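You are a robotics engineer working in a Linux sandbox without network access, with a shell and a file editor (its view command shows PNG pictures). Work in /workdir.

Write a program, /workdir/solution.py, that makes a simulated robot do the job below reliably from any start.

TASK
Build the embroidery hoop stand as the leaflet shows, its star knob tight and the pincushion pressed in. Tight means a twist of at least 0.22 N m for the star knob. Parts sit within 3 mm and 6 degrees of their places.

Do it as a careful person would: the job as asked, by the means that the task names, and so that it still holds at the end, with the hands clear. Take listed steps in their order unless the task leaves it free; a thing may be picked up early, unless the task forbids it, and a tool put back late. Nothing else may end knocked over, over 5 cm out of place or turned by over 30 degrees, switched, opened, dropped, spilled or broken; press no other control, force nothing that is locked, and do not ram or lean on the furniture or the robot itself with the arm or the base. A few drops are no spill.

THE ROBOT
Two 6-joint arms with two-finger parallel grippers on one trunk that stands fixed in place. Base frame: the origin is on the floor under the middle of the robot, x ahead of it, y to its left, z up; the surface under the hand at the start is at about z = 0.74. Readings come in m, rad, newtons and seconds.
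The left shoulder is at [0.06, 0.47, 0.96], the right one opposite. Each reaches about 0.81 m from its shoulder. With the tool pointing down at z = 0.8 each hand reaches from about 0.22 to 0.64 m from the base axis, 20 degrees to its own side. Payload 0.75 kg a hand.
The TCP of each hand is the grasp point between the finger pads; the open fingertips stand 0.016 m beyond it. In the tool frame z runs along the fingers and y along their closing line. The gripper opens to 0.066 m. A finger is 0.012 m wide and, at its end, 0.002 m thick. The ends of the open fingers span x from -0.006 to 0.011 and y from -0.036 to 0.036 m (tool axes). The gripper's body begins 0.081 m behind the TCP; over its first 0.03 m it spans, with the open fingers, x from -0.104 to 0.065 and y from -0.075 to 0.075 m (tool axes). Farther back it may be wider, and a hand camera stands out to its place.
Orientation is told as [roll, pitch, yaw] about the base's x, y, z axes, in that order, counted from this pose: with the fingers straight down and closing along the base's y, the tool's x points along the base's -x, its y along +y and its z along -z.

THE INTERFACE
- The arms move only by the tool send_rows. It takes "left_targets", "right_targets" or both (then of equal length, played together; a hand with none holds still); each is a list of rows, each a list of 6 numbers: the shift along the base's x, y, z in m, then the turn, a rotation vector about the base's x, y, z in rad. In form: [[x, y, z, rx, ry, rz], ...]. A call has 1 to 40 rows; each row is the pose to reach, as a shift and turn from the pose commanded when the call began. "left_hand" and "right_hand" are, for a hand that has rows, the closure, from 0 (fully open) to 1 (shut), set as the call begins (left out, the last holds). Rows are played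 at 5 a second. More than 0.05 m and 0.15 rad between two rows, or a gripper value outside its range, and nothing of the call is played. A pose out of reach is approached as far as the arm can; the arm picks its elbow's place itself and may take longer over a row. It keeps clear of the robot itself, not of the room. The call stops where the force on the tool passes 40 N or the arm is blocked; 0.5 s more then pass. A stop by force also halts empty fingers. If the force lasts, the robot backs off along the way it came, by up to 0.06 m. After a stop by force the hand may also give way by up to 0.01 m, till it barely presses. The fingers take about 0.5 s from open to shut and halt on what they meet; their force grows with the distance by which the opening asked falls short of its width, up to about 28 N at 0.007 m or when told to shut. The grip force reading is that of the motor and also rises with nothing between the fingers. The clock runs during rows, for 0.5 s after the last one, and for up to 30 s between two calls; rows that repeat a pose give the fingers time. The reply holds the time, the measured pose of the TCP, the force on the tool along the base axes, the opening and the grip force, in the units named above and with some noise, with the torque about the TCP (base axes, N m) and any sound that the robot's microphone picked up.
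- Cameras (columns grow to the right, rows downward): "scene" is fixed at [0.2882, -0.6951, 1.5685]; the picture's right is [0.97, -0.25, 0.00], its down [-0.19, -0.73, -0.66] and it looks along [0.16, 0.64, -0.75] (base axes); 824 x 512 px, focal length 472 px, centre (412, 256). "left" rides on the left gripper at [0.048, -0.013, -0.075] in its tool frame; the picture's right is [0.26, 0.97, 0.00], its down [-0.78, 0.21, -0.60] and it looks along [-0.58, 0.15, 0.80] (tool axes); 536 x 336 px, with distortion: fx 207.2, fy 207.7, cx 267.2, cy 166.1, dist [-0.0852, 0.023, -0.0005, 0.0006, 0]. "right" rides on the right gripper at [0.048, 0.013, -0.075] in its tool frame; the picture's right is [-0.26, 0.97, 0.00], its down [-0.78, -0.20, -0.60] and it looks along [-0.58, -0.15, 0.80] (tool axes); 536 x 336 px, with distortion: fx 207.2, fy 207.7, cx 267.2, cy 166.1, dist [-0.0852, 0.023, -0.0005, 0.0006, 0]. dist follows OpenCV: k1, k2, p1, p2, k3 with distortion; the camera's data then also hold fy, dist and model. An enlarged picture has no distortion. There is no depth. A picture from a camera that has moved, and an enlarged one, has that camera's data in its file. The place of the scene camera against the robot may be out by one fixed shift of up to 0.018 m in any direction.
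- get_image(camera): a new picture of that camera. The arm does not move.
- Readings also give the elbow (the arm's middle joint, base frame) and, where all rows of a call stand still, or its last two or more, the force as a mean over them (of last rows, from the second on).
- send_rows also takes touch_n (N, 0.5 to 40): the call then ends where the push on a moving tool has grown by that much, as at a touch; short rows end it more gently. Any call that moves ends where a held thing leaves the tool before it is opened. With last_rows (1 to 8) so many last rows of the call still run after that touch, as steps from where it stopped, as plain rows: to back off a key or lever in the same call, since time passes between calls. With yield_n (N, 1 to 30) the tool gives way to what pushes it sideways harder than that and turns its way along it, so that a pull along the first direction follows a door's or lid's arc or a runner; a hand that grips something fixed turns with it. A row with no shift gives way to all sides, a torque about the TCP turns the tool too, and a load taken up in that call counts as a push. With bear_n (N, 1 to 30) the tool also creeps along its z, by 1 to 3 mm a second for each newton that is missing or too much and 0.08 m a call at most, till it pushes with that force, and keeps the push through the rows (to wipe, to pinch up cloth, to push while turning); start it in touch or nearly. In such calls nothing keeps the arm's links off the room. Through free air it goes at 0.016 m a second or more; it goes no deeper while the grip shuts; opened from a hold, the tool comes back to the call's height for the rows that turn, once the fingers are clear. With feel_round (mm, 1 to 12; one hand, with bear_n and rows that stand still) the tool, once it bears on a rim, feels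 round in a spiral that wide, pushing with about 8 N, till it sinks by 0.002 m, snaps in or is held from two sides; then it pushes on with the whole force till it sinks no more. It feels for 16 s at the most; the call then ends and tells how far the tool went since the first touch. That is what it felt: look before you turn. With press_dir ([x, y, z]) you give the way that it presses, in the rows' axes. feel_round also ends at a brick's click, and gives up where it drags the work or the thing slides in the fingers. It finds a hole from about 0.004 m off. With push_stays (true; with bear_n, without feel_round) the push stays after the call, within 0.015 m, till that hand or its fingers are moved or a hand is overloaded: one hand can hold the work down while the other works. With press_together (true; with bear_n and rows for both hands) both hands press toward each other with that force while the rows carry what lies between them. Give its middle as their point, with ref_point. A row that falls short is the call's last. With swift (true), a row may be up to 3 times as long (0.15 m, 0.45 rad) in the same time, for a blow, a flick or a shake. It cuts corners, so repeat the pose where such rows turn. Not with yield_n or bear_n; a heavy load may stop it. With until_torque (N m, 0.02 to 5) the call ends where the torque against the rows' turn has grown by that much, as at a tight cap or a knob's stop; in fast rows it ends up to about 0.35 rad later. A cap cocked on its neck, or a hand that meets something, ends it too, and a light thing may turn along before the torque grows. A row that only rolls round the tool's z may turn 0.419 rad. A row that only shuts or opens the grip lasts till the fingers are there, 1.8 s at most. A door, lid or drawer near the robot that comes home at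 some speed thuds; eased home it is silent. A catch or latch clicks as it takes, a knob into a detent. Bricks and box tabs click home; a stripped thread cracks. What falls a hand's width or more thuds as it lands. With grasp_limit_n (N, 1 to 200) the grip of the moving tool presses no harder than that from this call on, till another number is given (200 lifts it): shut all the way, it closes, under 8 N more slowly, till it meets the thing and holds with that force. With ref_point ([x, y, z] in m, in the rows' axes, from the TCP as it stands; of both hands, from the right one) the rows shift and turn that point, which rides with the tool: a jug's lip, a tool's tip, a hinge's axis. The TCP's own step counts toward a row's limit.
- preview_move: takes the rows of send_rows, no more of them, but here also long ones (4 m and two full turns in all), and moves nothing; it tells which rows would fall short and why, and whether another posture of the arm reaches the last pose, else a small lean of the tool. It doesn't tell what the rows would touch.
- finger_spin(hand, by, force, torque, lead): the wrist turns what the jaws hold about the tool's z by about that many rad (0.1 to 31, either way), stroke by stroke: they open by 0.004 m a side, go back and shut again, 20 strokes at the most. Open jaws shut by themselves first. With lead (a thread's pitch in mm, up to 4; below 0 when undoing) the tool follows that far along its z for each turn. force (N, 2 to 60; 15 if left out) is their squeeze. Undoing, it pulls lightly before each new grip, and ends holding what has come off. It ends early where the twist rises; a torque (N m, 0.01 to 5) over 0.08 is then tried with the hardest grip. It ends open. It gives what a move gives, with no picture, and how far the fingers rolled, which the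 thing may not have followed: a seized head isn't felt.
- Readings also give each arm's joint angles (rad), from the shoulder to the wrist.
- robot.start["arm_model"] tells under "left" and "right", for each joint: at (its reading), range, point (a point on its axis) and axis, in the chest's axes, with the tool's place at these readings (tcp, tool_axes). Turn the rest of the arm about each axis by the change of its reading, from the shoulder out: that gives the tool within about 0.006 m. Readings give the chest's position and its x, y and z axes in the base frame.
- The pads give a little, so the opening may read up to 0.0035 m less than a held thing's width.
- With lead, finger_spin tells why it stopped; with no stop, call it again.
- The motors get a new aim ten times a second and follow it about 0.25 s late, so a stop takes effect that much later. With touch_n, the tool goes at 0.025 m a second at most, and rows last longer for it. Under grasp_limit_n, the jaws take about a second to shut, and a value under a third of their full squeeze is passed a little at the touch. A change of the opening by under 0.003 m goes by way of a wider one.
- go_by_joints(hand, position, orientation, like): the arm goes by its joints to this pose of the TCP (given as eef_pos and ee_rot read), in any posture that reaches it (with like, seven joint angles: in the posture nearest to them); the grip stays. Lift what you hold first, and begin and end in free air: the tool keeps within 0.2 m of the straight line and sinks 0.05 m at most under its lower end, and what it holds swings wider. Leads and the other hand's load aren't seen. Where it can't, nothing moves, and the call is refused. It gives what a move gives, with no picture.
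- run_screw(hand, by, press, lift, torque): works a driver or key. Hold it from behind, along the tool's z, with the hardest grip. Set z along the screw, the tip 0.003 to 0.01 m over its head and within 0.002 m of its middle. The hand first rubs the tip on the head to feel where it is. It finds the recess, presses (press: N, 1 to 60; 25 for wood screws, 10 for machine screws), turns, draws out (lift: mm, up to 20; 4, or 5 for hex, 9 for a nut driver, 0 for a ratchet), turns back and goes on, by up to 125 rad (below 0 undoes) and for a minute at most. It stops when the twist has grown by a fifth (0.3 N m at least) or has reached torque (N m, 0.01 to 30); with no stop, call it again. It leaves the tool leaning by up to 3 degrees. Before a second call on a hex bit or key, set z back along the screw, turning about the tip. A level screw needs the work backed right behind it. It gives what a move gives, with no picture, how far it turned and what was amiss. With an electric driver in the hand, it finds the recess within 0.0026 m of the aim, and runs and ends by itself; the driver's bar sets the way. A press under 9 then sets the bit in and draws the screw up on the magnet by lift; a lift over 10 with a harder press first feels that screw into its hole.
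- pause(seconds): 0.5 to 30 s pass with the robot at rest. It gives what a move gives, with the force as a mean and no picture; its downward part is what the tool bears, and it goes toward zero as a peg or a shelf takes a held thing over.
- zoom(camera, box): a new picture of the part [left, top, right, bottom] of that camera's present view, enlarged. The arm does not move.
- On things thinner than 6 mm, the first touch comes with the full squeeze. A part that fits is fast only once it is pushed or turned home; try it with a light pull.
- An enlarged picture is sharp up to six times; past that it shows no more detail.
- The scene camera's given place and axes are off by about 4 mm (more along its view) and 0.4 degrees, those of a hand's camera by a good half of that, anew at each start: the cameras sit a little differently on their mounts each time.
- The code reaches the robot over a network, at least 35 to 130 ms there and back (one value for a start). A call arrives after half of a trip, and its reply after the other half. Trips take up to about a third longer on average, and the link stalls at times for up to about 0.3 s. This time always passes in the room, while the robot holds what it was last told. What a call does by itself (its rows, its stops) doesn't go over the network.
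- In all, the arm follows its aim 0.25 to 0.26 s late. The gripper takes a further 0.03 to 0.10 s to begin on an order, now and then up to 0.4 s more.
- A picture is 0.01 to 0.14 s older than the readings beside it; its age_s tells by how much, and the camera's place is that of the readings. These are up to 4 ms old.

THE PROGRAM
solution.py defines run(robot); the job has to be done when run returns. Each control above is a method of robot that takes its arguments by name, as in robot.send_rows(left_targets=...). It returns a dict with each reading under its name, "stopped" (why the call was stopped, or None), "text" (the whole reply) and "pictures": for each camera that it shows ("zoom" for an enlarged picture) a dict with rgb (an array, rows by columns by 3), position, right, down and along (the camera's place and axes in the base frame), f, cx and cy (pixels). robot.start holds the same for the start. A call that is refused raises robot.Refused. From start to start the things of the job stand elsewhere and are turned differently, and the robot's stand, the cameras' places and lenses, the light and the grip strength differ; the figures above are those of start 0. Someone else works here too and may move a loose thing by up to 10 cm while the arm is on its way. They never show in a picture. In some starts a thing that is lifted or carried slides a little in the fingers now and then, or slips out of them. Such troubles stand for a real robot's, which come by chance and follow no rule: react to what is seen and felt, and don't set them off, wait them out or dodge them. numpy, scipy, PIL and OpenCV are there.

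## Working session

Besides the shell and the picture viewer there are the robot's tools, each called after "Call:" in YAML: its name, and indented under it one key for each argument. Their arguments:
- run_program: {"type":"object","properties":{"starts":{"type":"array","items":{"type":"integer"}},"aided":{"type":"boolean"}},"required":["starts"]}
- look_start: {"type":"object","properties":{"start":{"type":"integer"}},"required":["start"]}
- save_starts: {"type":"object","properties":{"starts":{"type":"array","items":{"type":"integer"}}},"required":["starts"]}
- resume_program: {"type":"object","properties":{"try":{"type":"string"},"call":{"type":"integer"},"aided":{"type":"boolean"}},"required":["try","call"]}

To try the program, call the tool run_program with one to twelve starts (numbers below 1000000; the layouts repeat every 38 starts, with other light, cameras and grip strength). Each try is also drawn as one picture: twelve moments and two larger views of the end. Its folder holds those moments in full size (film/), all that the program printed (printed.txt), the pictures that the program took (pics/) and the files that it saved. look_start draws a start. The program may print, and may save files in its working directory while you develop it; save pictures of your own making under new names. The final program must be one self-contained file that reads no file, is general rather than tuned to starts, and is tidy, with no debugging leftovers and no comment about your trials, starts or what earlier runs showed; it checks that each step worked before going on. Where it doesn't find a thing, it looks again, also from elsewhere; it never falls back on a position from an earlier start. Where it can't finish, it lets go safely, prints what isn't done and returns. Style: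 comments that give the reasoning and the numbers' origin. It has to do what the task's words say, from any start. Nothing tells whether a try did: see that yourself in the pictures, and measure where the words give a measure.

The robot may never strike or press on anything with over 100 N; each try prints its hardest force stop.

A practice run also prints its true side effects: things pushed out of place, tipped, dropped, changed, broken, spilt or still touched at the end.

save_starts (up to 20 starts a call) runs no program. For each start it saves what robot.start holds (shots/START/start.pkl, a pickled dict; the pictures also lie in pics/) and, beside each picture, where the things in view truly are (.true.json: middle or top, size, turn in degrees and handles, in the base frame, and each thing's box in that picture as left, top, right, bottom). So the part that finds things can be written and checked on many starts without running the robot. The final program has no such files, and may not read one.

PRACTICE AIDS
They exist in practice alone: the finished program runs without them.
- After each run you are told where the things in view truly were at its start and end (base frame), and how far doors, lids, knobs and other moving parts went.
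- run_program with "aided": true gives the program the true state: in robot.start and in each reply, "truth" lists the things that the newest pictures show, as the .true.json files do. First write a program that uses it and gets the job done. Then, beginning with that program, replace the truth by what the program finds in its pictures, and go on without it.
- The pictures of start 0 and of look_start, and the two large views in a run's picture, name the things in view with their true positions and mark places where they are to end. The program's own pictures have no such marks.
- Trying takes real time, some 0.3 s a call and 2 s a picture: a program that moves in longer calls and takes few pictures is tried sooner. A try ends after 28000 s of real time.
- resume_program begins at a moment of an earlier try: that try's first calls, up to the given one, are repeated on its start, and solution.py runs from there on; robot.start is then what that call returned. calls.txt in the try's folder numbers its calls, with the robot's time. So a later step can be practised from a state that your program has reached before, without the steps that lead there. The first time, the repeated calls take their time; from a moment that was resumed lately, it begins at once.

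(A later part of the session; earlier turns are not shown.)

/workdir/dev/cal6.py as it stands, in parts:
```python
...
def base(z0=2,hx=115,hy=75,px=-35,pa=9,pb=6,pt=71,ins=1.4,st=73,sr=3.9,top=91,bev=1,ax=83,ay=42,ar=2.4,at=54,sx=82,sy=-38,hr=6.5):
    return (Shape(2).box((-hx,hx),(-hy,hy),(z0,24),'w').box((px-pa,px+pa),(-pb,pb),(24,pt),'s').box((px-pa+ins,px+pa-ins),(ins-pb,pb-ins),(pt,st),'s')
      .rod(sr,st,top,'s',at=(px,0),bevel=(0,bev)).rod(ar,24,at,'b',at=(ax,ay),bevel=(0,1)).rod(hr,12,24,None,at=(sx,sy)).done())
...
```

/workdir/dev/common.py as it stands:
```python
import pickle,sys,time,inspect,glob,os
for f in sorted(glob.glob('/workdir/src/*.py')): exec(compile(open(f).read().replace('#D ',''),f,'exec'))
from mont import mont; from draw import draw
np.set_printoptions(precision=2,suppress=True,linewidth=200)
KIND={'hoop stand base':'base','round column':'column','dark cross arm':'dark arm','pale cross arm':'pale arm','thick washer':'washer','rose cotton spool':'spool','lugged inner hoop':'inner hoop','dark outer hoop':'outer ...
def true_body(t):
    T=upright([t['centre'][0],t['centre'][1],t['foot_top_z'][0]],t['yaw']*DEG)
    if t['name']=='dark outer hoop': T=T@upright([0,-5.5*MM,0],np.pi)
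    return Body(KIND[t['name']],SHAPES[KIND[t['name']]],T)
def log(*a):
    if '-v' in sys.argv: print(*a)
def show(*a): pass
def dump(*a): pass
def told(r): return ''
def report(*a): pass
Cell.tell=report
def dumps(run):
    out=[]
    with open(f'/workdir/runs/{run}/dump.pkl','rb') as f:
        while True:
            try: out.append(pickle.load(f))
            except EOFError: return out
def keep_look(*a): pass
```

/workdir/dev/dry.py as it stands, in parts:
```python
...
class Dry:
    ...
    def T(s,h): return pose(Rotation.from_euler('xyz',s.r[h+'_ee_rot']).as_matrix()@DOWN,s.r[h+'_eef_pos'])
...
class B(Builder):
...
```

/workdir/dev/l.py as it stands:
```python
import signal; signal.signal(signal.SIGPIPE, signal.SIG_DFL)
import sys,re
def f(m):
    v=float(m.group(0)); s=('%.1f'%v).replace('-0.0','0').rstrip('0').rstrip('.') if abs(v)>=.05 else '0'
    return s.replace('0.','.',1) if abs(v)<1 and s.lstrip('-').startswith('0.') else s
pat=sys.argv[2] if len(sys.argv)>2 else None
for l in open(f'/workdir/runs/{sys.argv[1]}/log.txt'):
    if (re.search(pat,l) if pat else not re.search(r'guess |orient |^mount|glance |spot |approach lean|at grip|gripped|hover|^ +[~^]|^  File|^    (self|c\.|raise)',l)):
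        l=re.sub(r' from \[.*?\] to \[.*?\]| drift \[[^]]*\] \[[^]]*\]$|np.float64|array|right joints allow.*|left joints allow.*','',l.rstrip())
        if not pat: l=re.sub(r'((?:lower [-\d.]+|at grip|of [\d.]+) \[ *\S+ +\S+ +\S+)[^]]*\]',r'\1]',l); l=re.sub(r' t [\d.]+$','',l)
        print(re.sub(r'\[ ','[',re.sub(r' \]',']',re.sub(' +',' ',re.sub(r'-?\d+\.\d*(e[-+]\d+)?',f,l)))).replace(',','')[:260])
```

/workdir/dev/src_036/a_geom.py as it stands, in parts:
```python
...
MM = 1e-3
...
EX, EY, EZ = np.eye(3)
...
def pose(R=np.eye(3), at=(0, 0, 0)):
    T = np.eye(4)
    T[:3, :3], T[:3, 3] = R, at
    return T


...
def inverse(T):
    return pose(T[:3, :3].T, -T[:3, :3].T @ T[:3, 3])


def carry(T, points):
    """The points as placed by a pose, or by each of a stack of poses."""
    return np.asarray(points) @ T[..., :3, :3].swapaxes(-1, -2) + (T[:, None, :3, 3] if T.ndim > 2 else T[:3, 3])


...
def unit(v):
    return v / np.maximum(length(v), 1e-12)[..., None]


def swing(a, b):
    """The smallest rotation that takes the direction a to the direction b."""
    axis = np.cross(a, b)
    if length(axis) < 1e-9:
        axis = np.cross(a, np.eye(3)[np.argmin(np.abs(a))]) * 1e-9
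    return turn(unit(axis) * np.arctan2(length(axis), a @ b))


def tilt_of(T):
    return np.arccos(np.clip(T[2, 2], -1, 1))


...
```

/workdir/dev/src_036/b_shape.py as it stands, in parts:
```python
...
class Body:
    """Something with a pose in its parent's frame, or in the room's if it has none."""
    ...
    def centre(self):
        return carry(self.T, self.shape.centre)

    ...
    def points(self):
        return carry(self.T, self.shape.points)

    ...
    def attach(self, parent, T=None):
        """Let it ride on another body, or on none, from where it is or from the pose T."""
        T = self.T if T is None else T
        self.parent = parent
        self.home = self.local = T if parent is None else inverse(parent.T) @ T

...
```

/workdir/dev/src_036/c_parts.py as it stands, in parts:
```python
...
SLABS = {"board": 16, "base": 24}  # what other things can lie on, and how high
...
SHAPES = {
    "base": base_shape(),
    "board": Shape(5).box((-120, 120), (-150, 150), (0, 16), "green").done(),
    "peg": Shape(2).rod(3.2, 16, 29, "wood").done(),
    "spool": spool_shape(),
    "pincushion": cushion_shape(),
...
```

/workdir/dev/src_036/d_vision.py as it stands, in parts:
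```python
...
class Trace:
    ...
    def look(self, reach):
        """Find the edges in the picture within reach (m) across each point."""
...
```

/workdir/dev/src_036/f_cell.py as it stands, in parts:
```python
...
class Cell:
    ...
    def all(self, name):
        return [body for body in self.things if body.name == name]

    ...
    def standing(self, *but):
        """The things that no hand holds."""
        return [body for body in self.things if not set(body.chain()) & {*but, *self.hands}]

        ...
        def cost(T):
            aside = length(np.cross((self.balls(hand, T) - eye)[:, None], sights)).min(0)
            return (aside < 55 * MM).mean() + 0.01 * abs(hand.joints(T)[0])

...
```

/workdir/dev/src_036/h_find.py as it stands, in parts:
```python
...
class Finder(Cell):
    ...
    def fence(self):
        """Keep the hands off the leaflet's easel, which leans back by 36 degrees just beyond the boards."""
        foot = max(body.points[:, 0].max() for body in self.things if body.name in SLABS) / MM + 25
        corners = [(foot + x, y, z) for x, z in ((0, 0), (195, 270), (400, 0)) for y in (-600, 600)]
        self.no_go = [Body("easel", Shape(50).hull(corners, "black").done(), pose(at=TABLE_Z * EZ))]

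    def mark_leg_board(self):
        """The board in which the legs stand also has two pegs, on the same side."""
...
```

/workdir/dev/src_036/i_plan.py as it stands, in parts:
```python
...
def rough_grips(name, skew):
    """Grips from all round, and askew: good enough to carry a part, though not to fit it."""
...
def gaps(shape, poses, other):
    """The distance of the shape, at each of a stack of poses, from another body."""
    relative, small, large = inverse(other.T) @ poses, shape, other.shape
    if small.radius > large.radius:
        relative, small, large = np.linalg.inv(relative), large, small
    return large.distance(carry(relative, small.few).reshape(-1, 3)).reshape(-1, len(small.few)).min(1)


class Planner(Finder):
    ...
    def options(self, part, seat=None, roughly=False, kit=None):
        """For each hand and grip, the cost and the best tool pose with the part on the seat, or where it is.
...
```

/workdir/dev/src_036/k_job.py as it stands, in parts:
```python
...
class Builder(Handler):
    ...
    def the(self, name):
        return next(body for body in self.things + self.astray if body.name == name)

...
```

View /workdir/runs/035_start43/film.png

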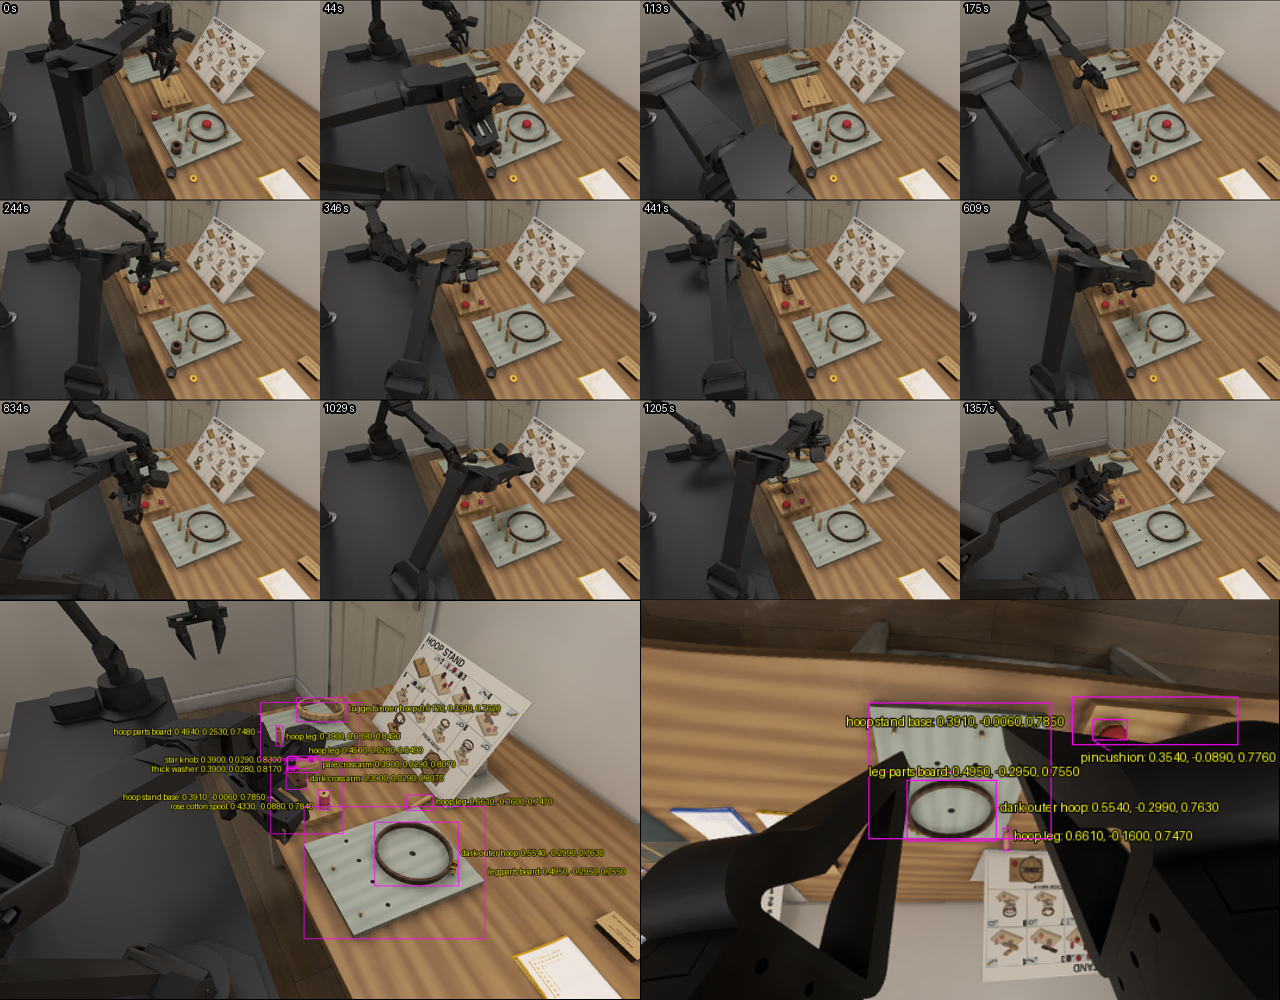

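View /workdir/runs/035_start49/film.png

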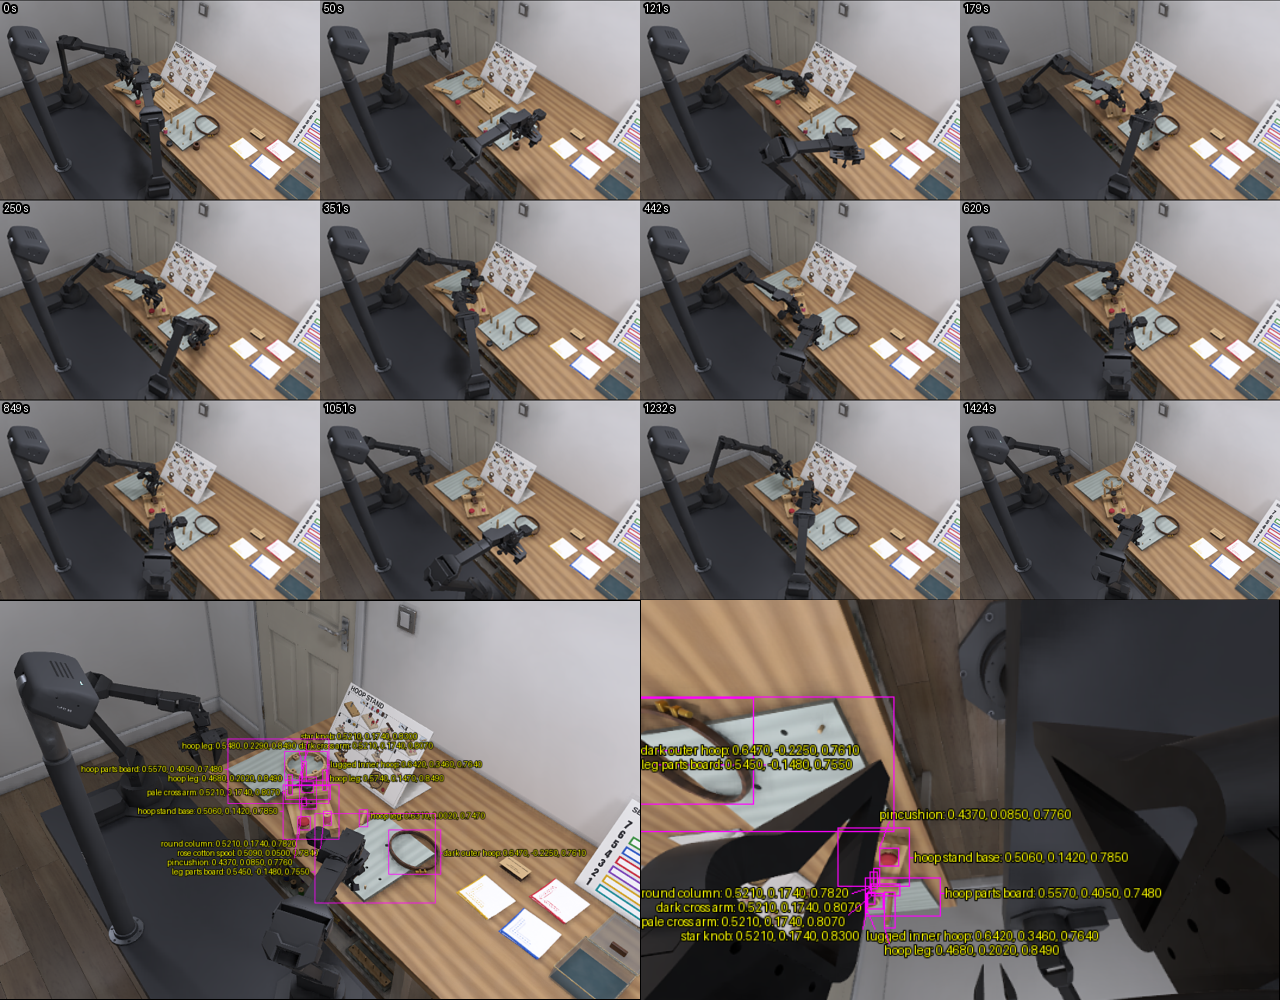

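```bash
cd /workdir && cat dev/t.py; cat dev/dry.py | head -120; grep -n "no_go" src/*.py
```

```text
from dry2 import *
for seed,name in((122,'pincushion'),(144,'knob'),(149,'knob'),(154,'knob'),(146,'pale arm')):
    c=make(seed); b=c.the(name)
    print(seed,name,b.centre.round(3),'brink %.2f'%c.brink[0],[round(length((b.centre-h.root)[:2]),3) for h in c.hands],'rough',c.options(b,roughly=True).cost.min(1),[(x.name,int(g*1000),((x.centre-b.centre)[:2]*1000).round()) for x in c.standing(b) if (g:=gaps(b.shape,b.T[None],x)[0])<.06])
print('real far ones')
for s in range(28):
    B_=bodies(s); r=Dry(s); c=B(r)
    for b in B_:
        d=min(length((b.centre-h.shoulder)[:2]) for h in c.hands)
        if b.name in GRIPS and b.name!='base' and d>.66: print(s,b.name,b.centre.round(2),round(d,2),end='; ')
"""Kinematic dry run of the job on the true layouts (no physics, no pictures)."""
from top import *
import __main__, common
def bodies(s):
    out=[]
    tr=[t for t in truth(s) if t['name'] in KIND]
    for t in tr: out.append(true_body(t)); out[-1].t=t; out[-1].merit=1
    if s==16: out.append(Body('board',SHAPES['board'],upright((.49,-.30,TABLE_Z),-np.pi/2))); out[-1].t=dict(tilt=0)
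    boards=[b for b in out if b.name=='board']
    for b in out:
        if b.t['tilt']>3 and boards:
            best=None; bd=min(boards,key=lambda x:length(x.centre-b.centre)); P=b.shape.points
            for a in np.arange(0,360,3)*DEG:
                R=turn(heading(a)*b.t['tilt']*DEG)@b.T[:3,:3]; Q=P@R.T
                at=np.array(b.t['centre'])-R@b.shape.centre; at[2]=TABLE_Z-Q[:,2].min()
                d=bd.distance(Q+at).min()
                if best is None or d>best[0]: best=d,pose(R,at)
            b.local=best[1]
    return out
class Dry:
    class Refused(Exception): pass
    def __init__(s,start):
        s.start=pickle.load(open(f'/workdir/shots/{start}/start.pkl','rb')); s.r=dict(s.start,stopped=None,text='twist'); s.calls=s.pics=s.t=0
    def T(s,h): return pose(Rotation.from_euler('xyz',s.r[h+'_ee_rot']).as_matrix()@DOWN,s.r[h+'_eef_pos'])
    def send_rows(s,**k):
        s.r=dict(s.r); s.calls+=1
        for h in ('left','right'):
            if h+'_targets' in k:
                rows=np.array(k[h+'_targets']); T=nudged(s.T(h),rows[-1]); s.r['time_s']+=.2*len(rows)+.6
                s.r[h+'_eef_pos']=T[:3,3]; s.r[h+'_ee_rot']=Rotation.from_matrix(T[:3,:3]@DOWN).as_euler('xyz')
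                q=s.hands[h=='right'].joints(T); g=1 if h=='right' else -1; s.r[h+'_joint angles']=[g*q[0],q[1]-.1955,0,q[2]+.1955,g*q[3],q[4],g*q[5]]
                if h+'_hand' in k: s.r[h+'_gripper_width']=OPEN*(1-k[h+'_hand']) if k[h+'_hand']<1 else s.width
        return s.r
    def go_by_joints(s,**k): return s.r
    finger_spin=pause=go_by_joints
Hand.aim=lambda s,q,way=0: s.tool(q)
class B(Builder):
    def glance(s,h,p): s.robot.pics+=1
    def watch(s,p,seat,wide=False,play=0): s.robot.pics+=2; return s.offset(p,seat)
    def shut(s,p,m,T): s.robot.width=m.grip.width; super().shut(p,m,T); s.robot.width=0
    def find_again(s,b): pass
    def shove(s,b,*a): super().shove(b,*a); m=a[0]; b.local=m.seat.T; s.story.append('SHOVE %s%.0f %s'%(m.hand.name[0],tilt_of(m.pick@pose(DOWN))/DEG,((m.put-m.pick)[:3,3]/MM).round()))
    def rescue(s,b,*a): s.story.append('RESCUE'); super().rescue(b,*a)
    def insert(s,h,seat): Handler.insert(s,h,seat); h.held.local=inverse(h.T)@nearest_alike(h.held,seat.T,h.held.T)
    def offer(s,h,seat): Handler.offer(s,h,seat); h.held.local=inverse(h.T)@seat.T
    def turn_clamp(s,p):
        if not s.attempts['clamp in place']: p.local=p.local@upright(0,8*DEG); s.story.append('clamp L0/%.0f'%s.plan_hold(p,kit=CLAMP_GRIPS).cost)
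        super().turn_clamp(p); p.attach(p.parent,s.seat('outer hoop').T)
    def press_in(s,p): super().press_in(p); s.done['pincushion pressed']=p
    def stroke(s,h): h.twist(h.q,2.7,0); h.twist(h.q,2.7,0); return s.offset(s.the('knob'),s.seat('knob tight'))[2]<6.5*MM
    def tighten(s,*a): s.story.append('spin %.1f'%s.plan_spin(a[0]).cost); super().tighten(*a)
    def face(s,h,p): s.story.append('HANDOVER '+p.name)
    def recover(s,t): s.story.append('TROUBLE %s'%t); raise Lost('x')
    def carry_out(s,p,m,g=None):
        if m.hand: s.story.append('%s%s %s%.0f/%.0f'%(p.name[:6],'' if m.seat.parent and s.all('base')[0] in m.seat.chain() else '*',m.hand.name[0].upper(),tilt_of(m.grip.hold@pose(DOWN))/DEG,m.cost))
        return super().carry_out(p,m,g)
    def plan_slide(s,b,f):
        r=super().plan_slide(b,f); P=carry(r[0][-1].T,np.r_[POST,0]*MM); s.story.append('slide %s %s'%(twist_between(b.T,r[0][-1].T)[[0,1,5]],np.array([length((P-h.shoulder)[:2]) for h in s.hands]))); return r
if __name__=='__main__':
  for st in [int(a) for a in sys.argv[1:] if a!='-v']:
    r=Dry(st); r.width=0; c=B(r); r.hands=c.hands; c.story=[]; c.things=bodies(st); c.fence(); c.mark_leg_board(); t=time.time()
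    c.brink=np.array([min(min(b.points[:,0].min() for b in c.things)-.003,np.mean([b.centre[0] for b in c.all('board')])-.19),0])
    try: c.build()
    except Lost as e: c.story.append('LOST '+str(e))
    print(st,'t=%.0f calls %d pics %d cpu %.0f:'%(r.r['time_s'],r.calls,r.pics,time.time()-t),', '.join(c.story),flush=True)
src/f_cell.py:30:        self.things, self.no_go = [], []
src/f_cell.py:93:        for body in bodies + self.no_go + self.astray:
src/h_find.py:143:            and all(easel.distance(core).max() > -10 * MM for easel in self.no_go)
src/h_find.py:211:        short_of_easel = np.clip(self.no_go[0].points[:, 0].min() + 30 * MM, low[0] + 0.05, high[0])
src/h_find.py:236:        self.no_go = [Body("easel", Shape(50).hull(corners, "black").done(), pose(at=TABLE_Z * EZ))]
```

```bash
cd /workdir && cat src/h_find.py
```

```text
# ---------------------------------------------------------------- finding things

AREA = grid(np.linspace(0.22, 0.76, 12), np.linspace(-0.6, 0.6, 25), [TABLE_Z + 0.02])  # what the hands can reach
# The kit, the easiest to find first.
KIT = ["board", "board", "base", "outer hoop", "inner hoop", "pincushion", "spool", "dark arm", "knob", "column",
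       "leg", "leg", "leg", "leg", "pale arm", "washer"]
# Views of the work area for each hand: x, y towards its own side, bearing towards the
# middle, tilt, distance. They work every joint, so that the arm's errors can be told apart.
SURVEY = [(0.39, 0.27, -25, -30, 0.32), (0.49, 0.06, -85, -15, 0.28), (0.36, 0.12, -15, 15, 0.30),
          (0.32, 0.17, 10, 10, 0.31), (0.31, 0.21, 45, 15, 0.34), (0.52, 0.04, 40, 20, 0.33),
          (0.45, 0.42, 100, 0, 0.31), (0.48, 0.48, 100, 5, 0.30)]
# A guess's merit: chance agreement mostly stays under the first, a thing in plain view gets over the last.
DOUBTFUL, LIKELY, SURE = 0.42, 0.53, 0.64


class Finder(Cell):
    """Finds the kit on the table, and finds things again that have moved."""

    def __init__(self, robot):
        super().__init__(robot)
        self.casts, self.brink, self.holes = {}, None, []

    def tiles(self, points):
        """The points in enlarged pictures from the fixed camera, at about 1.6 pixels a millimetre."""
        for hand in self.hands:
            self.unblock_scene(hand, points)
        lens = self.robot.start["pictures"]["scene"]
        whole = self.keep(View(lens, self.scene))
        uv, depth = whole.project(points)
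        uv, views = uv[whole.holds(uv)], []
        span = whole.size / np.clip(1600 * np.median(depth) / lens["f"], 1, 6)
        corners = grid(*[np.linspace(0, room, 30) for room in whole.size - span])
        framed = ((uv > corners[:, None] + 4) & (uv < corners[:, None] + span - 4)).all(2)
        while framed.sum(1).max() > 3:
            best = framed.sum(1).argmax()
            framed, box = framed[:, ~framed[best]], [int(v) for v in (*corners[best], *(corners[best] + span))]
            views.append(self.keep(View(self.robot.zoom(camera="scene", box=box)["pictures"]["zoom"], self.scene)))
        return views

    def overview(self):
        """The work area from the fixed camera. An arm may hide some of it however it folds, so fold it two ways."""
        views = self.tiles(AREA)
        unseen = AREA[~np.any([view.holds(view.project(AREA)[0]) for view in views] + [AREA[:, 0] < 0.3], 0)]
        return views + self.tiles(unseen) if len(unseen) > 6 else views

    def sighting(self, hand, T):
        self.travel(hand, T, **hand.jaws(OPEN))
        return self.snap(hand.camera), hand.q

    def survey(self, hand):
        """Views of the work area by one hand, each with the joints' readings."""
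        side = np.sign(hand.shoulder[1])
        tools = [hand.viewing(np.array([x, side * y, TABLE_Z]), -side * bearing * DEG, tilt * DEG, distance)
                 for x, y, bearing, tilt, distance in SURVEY]
        sightings = [self.sighting(hand, tool) for tool in tools]
        self.retire(hand)
        self.seat_camera(hand, [view for view, _ in sightings])
        for view, q in sightings:
            hand.stand_at(q)
            self.keep(view)
        hand.note(hand.reply)
        return sightings

    def seat_camera(self, hand, views):
        """Find how the hand's camera sits on its mount, from the fingertips in its pictures."""
        search(views[:3], hand.tips, hand.camera, spread(2.5, 0.2), hand.pieces, (2, 1, 0.5))
        fit = Fit(views, hand.tips, {hand.camera: spread(2.5, 0.1)}, hand.pieces, (1.5, 0.8, 0.5), {hand.camera: hand.told_mount})
        #D log('mount', twist_between(hand.told_mount, hand.camera.local) / spread(1, 1), np.array(fit.support(*hand.tips)))

    def orient(self, hand, view, q, least=0.45, surprise=6.0):
        """Find where a kept picture was taken from by the known things in it, and learn the arm's errors from that."""
        marks, stance, doubt = self.standing(), view.camera.parent, hand.uncertainty(q)
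        stance.local = expected = hand.truly(q, hand.errors)
        search([view], marks, stance, doubt, marks, (12, 6, 6, 3, 3, 1.5))
        fit = Fit([view], marks, {stance: 3 * doubt}, marks)
        share, visible = fit.support(*marks)
        #D log('   orient', hand.name, '%.2f %d' % (share, visible), twist_between(expected, stance.T) / spread(1, 1), doubt / spread(1, 1))
        good = share > least and visible > 40 and (np.abs(twist_between(expected, stance.T)) < surprise * doubt).all()
        if good:
            hand.learn(q, stance.T, fit.covariance(stance))
        return good

    def calibrate(self, hand, sightings):
        """Learn an arm's errors from its survey. Gives the views that agree on them."""

        def agreeing(first):
            """Clear matches are taken first; what they teach narrows the search in the other pictures."""
            hand.errors, hand.doubt, views = np.zeros(22), np.eye(22), []
            for least in (0.65, 0.45):
                views += [view for view, q in sightings[first:] + sightings[:first]
                          if view not in views and self.orient(hand, view, q, least, 3.2)]
            return views

        counts = {}
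        for first in (0, 3, 6, 1, 4):  # one false match early on misleads the rest: then begin elsewhere
            views = agreeing(first)
            counts[first] = len(views)
            if len(views) >= len(sightings) - 1:
                break
        else:
            views = agreeing(max(counts, key=counts.get))
        #D log('calibrated', hand.name, counts, 'rms', np.sqrt(np.mean([(twist_between(hand.truly(q, hand.errors), v.camera.parent.T) / spread(1, 1)) ** 2 for v, q in sightings if v in views], 0)))
        hand.note(hand.reply)
        return views

    def freedom(self, body, shift=3):
        """The spread of a loose thing's pose: one that lies flat can only slide."""
        yaw = shift * MM / body.shape.radius / DEG
        return lying(shift, yaw) if tilt_of(body.T) < 0.5 * DEG else spread(shift, yaw)

    def settle(self, body):
        """Lay a thing that is within 2.5 mm of lying flat exactly on what is under it, or into its hole."""
        x, y, z = body.T[:3, 3]
        tenon = TENONS.get(body.name, 0) * MM
        floor = TABLE_Z + max([0] + [SLABS[slab.name] * MM - tenon for slab in self.standing(body)
                                     if slab.name in SLABS and slab.distance([(x, y, TABLE_Z + 8 * MM)])[0] < 0])
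        if body.name in SLABS or max(abs(z - floor) - tenon / 4, tilt_of(body.T) * body.shape.radius) < 2.5 * MM:
            body.local = upright((x, y, floor), yaw_of(body.T))

    def examine(self, body, views, evidence, sigma=None):
        """Fit a guess to the eight best views. Gives its merit, from its edges and its paint."""
        worth = [view.holds(view.project(body.points)[0]).mean() * view.f / length(view.eye - body.centre)
                 for view in views]
        views = [views[i] for i in np.argsort(worth)[-8:] if worth[i] > 0]
        doubt = spread(2.5, 2.5 * MM / body.shape.radius / DEG) if sigma is None else sigma
        seen = [body] + [Body(part.name, part.shape, inverse(self.astray[0].T) @ part.T, body) for part in self.astray[1:]]
        blockers = self.things + seen
        search(views, seen, body, self.freedom(body) if sigma is None else sigma, blockers, (4, 2.5, 1.5, 0.8))
        if body.name in ("inner hoop", "outer hoop", "knob"):
            Fit(views, seen, {body: doubt}, blockers, (2.5, 1.5))
            evidence.spin(body)
        share, visible = Fit(views, seen, {body: doubt}, blockers, (2.5, 1.5, 1, 0.6)).support(*seen)
        paint = evidence.painted(body.shape, body.T[:3, :3], body.T[:3, 3])[0]
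        #D log('      guess', body.name, '%.3f %.2f %d paint %.2f' % (getattr(body, 'merit', 0), share, visible, paint), body.centre / MM, 'tilt %.0f' % (tilt_of(body.T) / DEG))
        return self.has_room(body) * (share * visible / (visible + 14) * min(paint / 0.2, 1) + 0.2 * paint)

    def has_room(self, body):
        """Whether a guess lies outside the known things, and short of the leaflet with its look-alikes."""
        core = carry(body.T, body.shape.sketch[2][0, :32])
        if body.name in SLABS:  # its height may not be known yet
            return all(length((body.centre - other.centre)[:2]) > 0.14 for other in self.standing() if other.name in SLABS)
        return all((other.distance(core) < -1.5 * MM).mean() < 0.2 for other in self.standing() if other.name not in SLABS) \
            and all(easel.distance(core).max() > -10 * MM for easel in self.no_go)

    def homes(self, name):
        """The poses that are made for the named thing."""
        return [board.T @ pose(at=np.array([k * x, k * y, SLABS["board"] - TENONS[name]]) * MM)
                for board in self.all("board") for k in (1, -1) for x, y in HOMES.get(name, ())]

    def recognise(self, name, views, evidence, sigma=None):
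        """The named thing at the best of the evidence's guesses, if the pictures bear it out."""
        guesses = evidence.guesses(name, 6 if name in (*SLABS, "knob") else 3)
        if name not in SLABS:  # the cells tell a small thing's place better than its lean
            at = guesses[0].centre * [1, 1, 0]
            at[2] = evidence.floor[evidence.index(at) // evidence.size[2]]
            guesses.append(Body(name, SHAPES[name], pose(swing(guesses[0].T[:3, 2], EZ) @ guesses[0].T[:3, :3], at)))
        if STEEPEST.get(name) == 180:  # and which way up it is least of all
            flip = pose(turn(EX * np.pi), 2 * SHAPES[name].sketch[2][0, :32].mean(0) * EZ)
            guesses += [Body(name, body.shape, body.T @ flip) for body in guesses[:2]]
        guesses += [Body(name, SHAPES[name], T) for T in self.homes(name)
                    if evidence.painted(SHAPES[name], T[:3, :3], T[:3, 3])[0] > 0.15
                    and all(length(T[:3, 3] - body.T[:3, 3]) > 10 * MM for body in self.all(name))]
        guesses += [Body(name, body.shape, body.T) for body in self.astray[:1]]

        def merit(body):
            body.merit = self.examine(body, views, evidence, sigma)
            return body.merit

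        best = max(guesses, key=merit)
        if name == "board":  # slid along a side, or turned crosswise into a corner, it still fits with two sides
            best = max([best] + [Body(name, best.shape, best.T @ upright(at * MM, at[:2].all() * np.pi / 2))
                                 for at in grid([-26, 0, 26], [-26, 0, 26], [0])], key=merit)
        if name not in SLABS and (best.merit < SURE or self.astray):
            best = max([best] + evidence.guesses(name, 4, perched=True), key=merit)
        return best if best.merit > DOUBTFUL else None

    def adjust(self, views, reaches=(2.5, 1.2, 0.6)):
        """Fit all loose things and all cameras to each other."""
        things = self.standing()
        free = {view.camera.parent or view.camera: spread(3, 0.4) for view in views}
        free |= {body: self.freedom(body) for body in things if body.parent is None}
        return Fit(views, things, free, things, reaches)

    def find_slabs(self, tiles):
        """The boards and the base, whose known sizes also tell the fixed camera's true height."""
        eye = self.scene.T[:3, 3]

        def lowered(body, height):
            """Where the body would look the same if it lay at this height."""
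            sight = body.T[:3, 3] - eye
            return upright((eye + sight * (height - eye[2]) / sight[2]) * [1, 1, 0] + TABLE_Z * EZ, yaw_of(body.T))

        evidence = Evidence(tiles, self.casts, AREA.min(0), AREA.max(0), cell=5 * MM)
        for name in KIT[:3]:
            body = self.recognise(name, tiles, evidence, spread(10, 0.5, 2))
            if body and body.merit > LIKELY:
                self.things.append(body)
                evidence.explain(Body(name, body.shape, lowered(body, TABLE_Z)))
        if not self.things:
            raise Lost("the kit is not in the fixed camera's view")
        #D log('slabs', *['%s %.2f %s' % (b.name, b.merit, (b.T[:3, 3] / MM).round()) for b in self.things])
        table = np.median([body.T[2, 3] for body in self.things])
        self.scene.local = shifted(self.scene.T, (TABLE_Z - table) * EZ)
        for body in self.things:
            body.local = lowered(body, table)
            search(tiles, [body], body, lying(4, 1), self.things, (4, 2.5, 1.5))
        self.adjust(tiles, (3, 1.5, 0.8))

    def gather(self, views, low, high, cell=3 * MM):
        """The evidence of the views for anything that is not yet known."""
        short_of_easel = np.clip(self.no_go[0].points[:, 0].min() + 30 * MM, low[0] + 0.05, high[0])
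        evidence = Evidence(views, self.casts, low, np.r_[short_of_easel, high[1:]], cell)
        for body in self.standing():
            evidence.explain(body)
        return evidence

    def find_parts(self, views):
        """Look for all that is not yet known for sure, and for the table's edge."""
        self.things = [body for body in self.things if body.merit > SURE]
        evidence = self.gather(views, AREA.min(0), AREA.max(0))
        self.brink = evidence.brink()
        for name in self.missing():
            body = self.recognise(name, views, evidence)
            if body:
                self.settle(body)
                self.things.append(body)
                evidence.explain(body)

    def missing(self):
        return [name for i, name in enumerate(KIT) if KIT[:i].count(name) >= len(self.all(name))]

    def fence(self):
        """Keep the hands off the leaflet's easel, which leans back by 36 degrees just beyond the boards."""
        foot = max(body.points[:, 0].max() for body in self.things if body.name in SLABS) / MM + 25
        corners = [(foot + x, y, z) for x, z in ((0, 0), (195, 270), (400, 0)) for y in (-600, 600)]
        self.no_go = [Body("easel", Shape(50).hull(corners, "black").done(), pose(at=TABLE_Z * EZ))]

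    def mark_leg_board(self):
        """The board in which the legs stand also has two pegs, on the same side."""
        feet = np.array([leg.T[:3, 3] for leg in self.all("leg")])
        homes = np.c_[HOMES["leg"], [SLABS["board"] - TENONS["leg"]] * 4] * MM

        def misfit(board, yaw):
            return np.median(length(carry(board.T @ upright(0, yaw), homes)[:, None] - feet).min(1))

        board, yaw = min(itertools.product(self.all("board"), (0, np.pi)), key=lambda guess: misfit(*guess))
        board.local = board.T @ upright(0, yaw)
        self.things += [Body("peg", SHAPES["peg"], pose(at=np.r_[at, 0] * MM), board) for at in PEGS]
        self.holes = [(board, home / MM) for home in homes]

    def take_stock(self):
        tiles = self.overview()
        self.find_slabs(tiles)
        self.fence()
        surveys = {hand: self.survey(hand) for hand in self.hands}

        def aligned():
            return tiles + [view for hand in self.hands for view in self.calibrate(hand, surveys[hand])]

        # The things tell where the cameras were, and the cameras where the things are: go to and fro.
        views = aligned()
        self.adjust(views)
        for _ in range(2):
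            self.find_parts(views)
            self.adjust(views)
            views = aligned()
        #D report(self, views)
        for body in list(self.things):
            self.settle(body)
            if body.merit < SURE or tilt_of(body.T) > 15 * DEG:
                self.things.remove(body)
                self.things.append(self.locate(body.name, body.centre))
        for name in self.missing():
            self.things.append(self.locate(name))
        self.fence()
        self.mark_leg_board()

    def look_round(self, centre, radius):
        """Views of a part of the table from several sides, by the empty hands and the fixed camera."""
        points = centre + grid([-radius, 0, radius], [-radius, 0, radius], [0])
        views, ways = [], [unit(self.scene.T[:3, 3] - centre)]
        for hand in sorted(self.hands, key=lambda hand: -length(hand.shoulder - centre)):
            tools = np.array([hand.viewing(centre, bearing * DEG, tilt * DEG, np.clip(2 * radius, 0.25, 0.33))
                              for bearing in range(0, 360, 20) for tilt in (-20, 0, 15, 30)])
            cost = hand.strain(tools) + np.where(self.clearance(tools, gripper_skin(66), self.standing()) > 15 * MM, 0, np.inf)
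            sides = unit((tools @ hand.camera.local)[:, :3, 3] - centre)
            nearer = length(hand.shoulder - centre) <= length(self.other(hand).shoulder - centre)
            for _ in range(5 - len(ways) if nearer or self.other(hand).held else 1):
                if hand.held is None and cost.min() < np.inf:
                    best = np.argmin(0.1 * cost + (sides @ np.array(ways).T).max(1))
                    ways.append(sides[best])
                    cost[sides @ sides[best] > 0.98] = np.inf
                    wide, q = self.sighting(hand, tools[best])
                    if self.orient(hand, self.keep(wide), q):
                        views.append(self.keep(self.snap(hand.camera, points)))
                        views[-1].camera = wide.camera
            self.unblock_scene(hand, points)
        return views + [self.keep(self.snap(self.scene, points))]

    def look_for(self, name, place, radius):
        """Look for a thing within the radius, on the table and on whatever stands there."""
        around = np.vstack([body.points for body in self.standing()])
        top = around[length(around[:, :2] - place[:2]) < radius, 2].max(initial=TABLE_Z) + 0.02
        centre = np.r_[place[:2], np.clip(place[2], TABLE_Z + 0.02, top)]
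        views = self.look_round(centre, radius)
        #D keep_look(self, name, views, centre, radius, top)
        evidence = self.gather(views, centre - radius, np.r_[centre[:2] + radius, top + 0.02], min(radius / 25, 3 * MM))
        body = self.recognise(name, views, evidence)
        #D log('  look_for', name, centre, radius, len(views), body and (body.centre / MM, body.merit, tilt_of(body.T) / DEG)); show(Fit(views, [body] * bool(body), {}, self.things, (0.6,)), views, '')
        return body

    def locate(self, name, near=None):
        """Look for a thing where it was, then round about (it may be moved by 0.1 m), then all over the table."""
        close, finds = SHAPES[name].radius + 30 * MM, []
        looks = [(place, 0.2) for place in grid([0.36, 0.6], [-0.13, -0.42, 0.15, 0.42], [TABLE_Z])]
        if near is not None:
            looks.sort(key=lambda look: length(look[0] - near))
            looks = [(near, close), (near * [1, 1, 0], close + 0.12)] + looks
        for place, radius in looks:
            body = self.look_for(name, place, radius)
            if body and (radius > close or length(body.centre - place) > 25 * MM):
                body = self.look_for(name, body.centre, close)
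            finds += [body] if body else []
            # A thing that shows poorly is only taken if the other looks turn up nothing better.
            if body and (body.merit > LIKELY or len(self.astray) > 3):  # nothing resembles a stand half built
                break
        if not finds:
            raise Lost(f"the {name} is nowhere to be seen")
        body = max(finds, key=lambda find: find.merit)
        self.settle(body)
        return body

    def find_again(self, body):
        self.astray, before = self.family(body), body.centre
        self.things = [other for other in self.things if other not in self.astray]
        try:
            found = self.locate(body.name, before)
        finally:
            self.things, self.astray = self.things + self.astray, []
        carrier, body.parent, body.local = body.parent, None, found.T
        if length(body.centre - before) < 4 * MM:  # it was there all along, and only shows poorly
            body.plain *= 0.85
            body.attach(carrier)
```

```bash
cd /workdir && python dev/l.py 035_start49 . | grep -v "orient\|guess" | grep -A22 "^DROP leg"; cat dev/dry2.py | head -40; cat dev/top.py
```

```text
DROP leg 34/49 [.6 .2 .9] t 923.5
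TROUBLE the leg has slipped out of the fingers t 925.6
 LOOK 1 truth [([.6 .1 .8] 90)] base diff [([9.7 11.4  2])]
 look_for leg [.6 .2 .9] .1 5 (([566.9 94.7 771.1]) (.6) (90.6))
 LOOK 2 truth [([.6 .1 .8] 90)] base diff [([9.7 11.4  2])]
 look_for leg [.6 .1 .8] .1 5 (([567.4 94.8  771]) (.7) (89.5))
v59== carry leg cost inf left tilt 80 gates call 519 t 1003.3
== rescue leg inf None
== rescue leg inf None
== rescue leg inf None
== shove leg left [0 -40 -2] tilt 30 call 519 t 1003.3
v60 glance leg [76.2 90.6 76.2 90.6] drift [.3 -.4 .5 0 -.1 0] moved [-.6 1 -1.1 0 1.1 .2]
 approach lean .1 after 0
 in slot [0 .1 3.6 -.3 0 .3]
TROUBLE the left arm does not reach there t 1029.2
 LOOK 3 truth [([.6 0 .7] 90)] base diff [([9.7 11.4  2])]
 look_for leg [.6 .1 .8] .1 5 None
 LOOK 4 truth [([.6 0 .7] 90)] base diff [([9.7 11.4  2])]
 look_for leg [.6 .1 .8] .2 5 (([640.5 11.7 748.5]) (.6) (89.8))
 LOOK 5 truth [([.6 0 .7] 90)] base diff [([9.7 11.4  2])]
 look_for leg [.6 0 .8] .1 5 (([640.6 12.6 747.3]) (.7) (89.6))
v63== carry leg cost 3.6 left tilt 45 gates call 578 t 1145.3
v64 glance leg [78.3 93 78.3 93] drift [.3 -.3 .9 0 .1 0] moved [-.6 .7 -.1 0 0 0]
"""Dry runs on made-up layouts: boards and base from the seen ones, loose parts strewn anew."""
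from dry import *
def make(seed):
    g=np.random.default_rng(seed); st=GOOD[int(g.integers(len(GOOD)))]; r=Dry(st); r.width=0; c=B(r); r.hands=c.hands; c.story=[]
    old=bodies(st); brink=min(min(b.points[:,0].min() for b in old)-.003,np.mean([b.centre[0] for b in old if b.name=='board'])-.19)
    mid=lambda bs:np.mean([b.centre for b in bs if b.name=='board'],0)
    things=[b for b in old if b.name in('board','leg','outer hoop') or (b.name=='pincushion' and abs(b.T[2,3]-.746)<.002)]
    for b in sorted([b for b in old if b not in things],key=lambda b:-b.shape.radius):
        wild=g.random()<.3 and b.name not in('base','inner hoop')
        for k in range(400):
            o=ALL[int(g.integers(len(ALL)))]; src=[x for x in o if x.name==b.name or (k%2 and {x.name,b.name}<={'spool','column','washer','knob'})]; src=src[int(g.integers(len(src)))]
            at=src.centre-mid(o)+mid(old)+g.normal(size=3)*.015; T=upright((*at[:2],TABLE_Z),yaw_of(src.T)+g.normal()*.25)
            if wild: T=upright((brink+g.uniform(.02,.37),mid(old)[1]+g.uniform(-.46,.46),TABLE_Z),g.uniform(0,7))
            if b.name!='base' and any(x.name=='board' and x.distance(carry(T,b.shape.few*[.6,.6,0]+.008*EZ)).max()<0 for x in things): T=shifted(T,.016*EZ)
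            P=carry(T,b.shape.points)
            if P[:,0].min()>brink+.003 and P[:,0].max()<brink+.37 and all(gaps(b.shape,shifted(T,.004*EZ)[None],x)[0]>(.003 if x.name=='board' else .012) for x in things): break
        else: return make(seed+100000)
        b.local=T; things.append(b)
    d=g.normal(size=3)*[.015,.025,0]
    for b in things: b.local=shifted(b.T,d)
    c.things=things; c.fence(); c.mark_leg_board(); c.brink=np.array([brink+d[0],0])
    for h in c.hands: h.errors=g.normal(size=22)*.9; h.note(h.reply)
    return c
GOOD=[s for s in range(28) if len(bodies(s))==16]; ALL=[bodies(s) for s in GOOD]
if __name__=='__main__':
  for seed in [int(a) for a in sys.argv[1:] if a!='-v']:
    c=make(seed); t=time.time()
    try: c.build()
    except Lost as e: c.story.append('LOST '+str(e))
    except Exception as e:
        import traceback; c.story.append('EXC '+traceback.format_exc()[-300:])
    odd=[x for x in c.story if x[:3].isupper() or '*' in x or ('/' in x and float(x.split('/')[-1])>5)]
    print(seed,'t=%.0f cpu %.0f:'%(c.robot.r['time_s'],time.time()-t),', '.join(c.story if '-v' in sys.argv else odd[:9]+odd[9:][-2:]),flush=True)
from common import *
import json
def truth(s):
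    d={}
    out=[]
    for cam in ('scene','left','right'):
        for t in json.load(open(f'/workdir/shots/{s}/pics/000_{cam}.true.json'))['things']:
            k=(t['name'],tuple(t['centre']))
            if k not in d: d[k]=t; out.append(t)
    return out
if __name__=='__main__':
  ims=[]
  for s in range(20):
    m=np.full((250,400,3),255,'uint8'); k=350
    px=lambda P:np.c_[200-np.array(P)[...,1].ravel()*k, 250-(np.array(P)[...,0].ravel()-.15)*k].astype(np.int32)
    for y in (.47,-.47):
        cv2.circle(m,tuple(int(v) for v in px([.06,y])[0]),int(.59*k),(150,150,255),1,cv2.LINE_AA)
    tr=truth(s)
    for t in sorted(tr,key=lambda t:-t['size'][0]):
        T=upright(t['centre'],t['yaw']*DEG); a,b=np.array(t['size'][:2])/2
        kind=KIND.get(t['name'],'other')
        col={'board':(0,160,0),'base':(200,130,0),'dark arm':(80,40,0),'pale arm':(220,180,90),'column':(90,50,20),'washer':(200,200,0),'spool':(255,100,180),'knob':(0,0,0),'pincushion':(255,0,0),'leg':(200,130,0),'inner hoop':(220,180,90),'outer hoop':(80,40,0)}.get(kind,(120,120,120))
        if kind in('board','base','dark arm','pale arm','other'): cv2.polylines(m,[px(carry(T,[[a,b,0],[-a,b,0],[-a,-b,0],[a,-b,0]]))],True,col,1,cv2.LINE_AA)
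        else: cv2.circle(m,tuple(int(v) for v in px(t['centre'])[0]),int(a*k),col,1 if 'hoop' in kind else -1,cv2.LINE_AA)
        if kind=='base':
            for p,c in ((POST,(0,0,255)),(PIN,(255,100,180)),(SOCKET,(255,0,0))): cv2.drawMarker(m,tuple(int(v) for v in px(carry(T,np.r_[p,0]*MM))[0]),c,0,7)
            P=carry(T,np.r_[POST,0]*MM); print(s,'post',P[:2],'yaw',t['yaw'],'dL %.2f dR %.2f'%(length(P[:2]-[.06,.47]),length(P[:2]-[.06,-.47])),len(tr))
        if t['tilt']>3: cv2.putText(m,str(t['tilt']),tuple(int(v) for v in px(t['centre'])[0]+[6,0]),0,.35,(0,0,255),1,cv2.LINE_AA)
    cv2.putText(m,str(s),(5,18),0,.6,(0,0,0),1,cv2.LINE_AA); m[0]=m[:,0]=0; ims.append(m)
  mont(ims,'a.png',4)
```

```bash
cd /workdir/dev && cat > st.py <<'EOF'
"""Planner state from a saved look."""
from dry import *
def load(run,n,start):
    L=pickle.load(open(f'/workdir/runs/{run}/look%02d.pkl'%n,'rb'))
    r=Dry(start%38); r.width=0; c=B(r); r.hands=c.hands; c.story=[]
    c.things=[Body(nm,SHAPES[nm],T) for nm,T in L['things']+L['astray']]
    for b in c.things: b.merit=1
    c.fence(); pegs=c.all('peg'); c.things=[b for b in c.things if b not in pegs]; c.mark_leg_board()
    c.brink=np.array([np.mean([b.centre[0] for b in c.all('board')])-.19,0])
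    c.base=c.the('base'); c.legs=c.all('leg')
    for b in c.things:
        if b.name not in SLABS and b.name!='peg' and tilt_of(b.T)<.1 and (np.abs(carry(inverse(c.base.T),b.centre))<c.base.shape.high)[:2].all(): b.attach(c.base)
    return c,[b for b in c.things if b.name==L['name']][-1]
if __name__=='__main__':
  for run,n,s in (('035_start43',7,43),('035_start49',5,49),('035_start49',2,49)):
    c,p=load(run,n,s)
    print(run,p.centre.round(3),'axis',p.T[:3,2].round(2),'easel',c.no_go[0].points[:,0].min().round(3),[(b.name,int(gaps(p.shape,p.T[None],b)[0]/MM)) for b in c.standing(p) if gaps(p.shape,p.T[None],b)[0]<.06])
    for k in (0,25,45):
        kit=rough_grips('leg',k); a=c.options(p,kit=kit,roughly=True).cost.min(1); b=c.options(p,kit=kit).cost.min(1)
        ng=c.no_go; c.no_go=[]; d=c.options(p,kit=kit).cost.min(1); c.no_go=ng
        print(k,len(kit),a,b,d)
EOF
python st.py; cd ..; python dev/l.py 035_start49 . | grep "== carry leg"; grep -a "== carry leg" runs/035_start49/log.txt | cut -c1-150
```

```text
035_start43 [ 0.47 -0.03  0.97] axis [-0.01  0.03  1.  ] easel 0.668 []
0 126 [0. 0.] [0.01 0.01] [0.01 0.01]
25 247 [0.47 0.2 ] [0.48 0.21] [0.48 0.21]
45 226 [1.24 0.64] [1.26 0.65] [1.26 0.65]
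035_start49 [0.57 0.1  0.77] axis [-1.   -0.05  0.03] easel 0.746 [('base', 0), ('pincushion', 55), ('dark arm', 22), ('pale arm', 27), ('spool', 12)]
0 126 [0.09  inf] [inf inf] [inf inf]
25 247 [0.  4.2] [inf inf] [inf inf]
45 226 [0.06 3.64] [inf inf] [inf inf]
035_start49 [0.55 0.16 0.89] axis [-0.78  0.25  0.57] easel 0.746 [('base', 51), ('dark arm', 48), ('knob', 40), ('pale arm', 48), ('washer', 59)]
0 126 [0.01  inf] [0.02  inf] [0.02  inf]
25 247 [0.   5.89] [0.01 5.91] [0.01 5.91]
45 226 [0.  4.8] [0.01 4.82] [0.01 4.82]
== carry leg cost 1.8 left tilt 40 gates call 470 t 890.6
v59== carry leg cost inf left tilt 80 gates call 519 t 1003.3
v63== carry leg cost 3.6 left tilt 45 gates call 578 t 1145.3
== carry leg cost 6.2 right tilt 10 gates call 603 t 1202.2
== carry leg cost 1.8 left tilt 40 gates call 633 t 1269.6
== carry leg cost 6.1 right tilt 10 gates call 657 t 1312
== carry leg cost 1.8 left tilt 40 gates call 680 t 1362.1
== carry leg cost inf left tilt 80 gates call 703 t 1411.1
== carry leg cost 1.8 left tilt 40 from [ 0.5  -0.05  0.74] to [0.56 0.24 0.8 ] gates call 470 t 890.6
v59== carry leg cost inf left tilt 80 from [0.61 0.1  0.77] to [0.56 0.24 0.8 ] gates call 519 t 1003.3
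v63== carry leg cost 3.6 left tilt 45 from [ 0.5  -0.11  0.74] to [0.56 0.24 0.8 ] gates call 578 t 1145.3
== carry leg cost 6.2 right tilt 10 from [ 0.5  -0.23  0.74] to [ 0.5  -0.05  0.74] gates call 603 t 1202.2
== carry leg cost 1.8 left tilt 40 from [ 0.49 -0.05  0.74] to [0.58 0.16 0.8 ] gates call 633 t 1269.6
== carry leg cost 6.1 right tilt 10 from [ 0.5  -0.17  0.74] to [ 0.49 -0.05  0.74] gates call 657 t 1312.0
== carry leg cost 1.8 left tilt 40 from [ 0.49 -0.05  0.74] to [0.48 0.21 0.8 ] gates call 680 t 1362.1
== carry leg cost inf left tilt 80 from [0.68 0.04 0.75] to [0.5  0.13 0.8 ] gates call 703 t 1411.1
```

```bash
cd /workdir/dev && grep -a "== carry leg\|look_for leg" ../runs/035_start43/log.txt | cut -c1-170; cat > t2.py <<'EOF'
from st import *
def lay(p,centre,foot):
    ax=unit((np.array(centre)-foot)*[1,1,0]); R=swing(EZ,ax); p.parent=None; p.local=pose(R,np.array(centre)-R@p.shape.centre)
for run,n,s,ce,ft in (('035_start43',7,43,(.657,-.149,.747),(.612,-.16,.747)),('035_start49',5,49,(.6406,.0126,.747),(.68,.04,.747))):
    c,p=load(run,n,s); lay(p,ce,ft)
    print(run,p.centre.round(3),'axis',p.T[:3,2].round(2),'easel',c.no_go[0].points[:,0].min().round(3),[(b.name,int(gaps(p.shape,p.T[None],b)[0]/MM)) for b in c.standing(p) if gaps(p.shape,p.T[None],b)[0]<.06])
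    for k in (0,25,45):
        kit=rough_grips('leg',k); a=c.options(p,kit=kit,roughly=True).cost.min(1); b=c.options(p,kit=kit).cost.min(1)
        ng=c.no_go; c.no_go=[]; d=c.options(p,kit=kit).cost.min(1); c.no_go=ng
        th=c.things; c.things=[p,c.the('inner hoop')]; e=c.options(p,kit=kit).cost.min(1); c.things=th
        print(k,len(kit),a,b,d,e)
EOF
python t2.py
```

```text
== carry leg cost 1.0 right tilt 30 from [ 0.43 -0.38  0.74] to [0.38 0.1  0.8 ] gates call 528 t 1054.3
== carry leg cost 0.8 right tilt 20 from [ 0.43 -0.32  0.74] to [0.44 0.04 0.8 ] gates call 552 t 1101.4
  look_for leg [ 0.47 -0.03  0.83] 0.07609772228646444 5 None
  look_for leg [ 0.47 -0.03  0.76] 0.19609772228646444 5 (array([ 659.11, -149.76,  748.29]), np.float64(0.5257559292832784), np.float64(97.89033949703783))
  look_for leg [ 0.66 -0.15  0.76] 0.07609772228646444 5 (array([ 656.62, -149.2 ,  746.23]), np.float64(0.6656862678781138), np.float64(90.4182876011234))
v66== carry leg cost 0.9 right tilt 20 from [ 0.43 -0.2   0.74] to [0.44 0.04 0.8 ] gates call 614 t 1256.6
== carry leg cost 0.1 right tilt 10 from [ 0.43 -0.26  0.74] to [0.32 0.04 0.8 ] gates call 637 t 1305.1
== carry leg cost inf left tilt 80 from [ 0.61 -0.16  0.75] to [ 0.39 -0.02  0.8 ] gates call 659 t 1344.0
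035_start43 [ 0.66 -0.15  0.75] axis [ 0.97  0.24 -0.  ] easel 0.668 [('board', 0), ('outer hoop', 58)]
0 126 [inf  0.] [ inf 1.48] [ inf 1.48] [ inf 0.38]
25 247 [ inf 0.04] [ inf 0.53] [ inf 0.53] [ inf 0.43]
45 226 [ inf 0.02] [ inf 4.99] [ inf 4.99] [ inf 1.45]
035_start49 [0.64 0.01 0.75] axis [-0.82 -0.57  0.  ] easel 0.746 [('board', 5)]
0 126 [ inf 3.96] [inf inf] [inf inf] [inf inf]
25 247 [ inf 3.48] [inf inf] [inf inf] [ inf 4.52]
45 226 [ inf 3.37] [inf inf] [inf inf] [inf inf]
```

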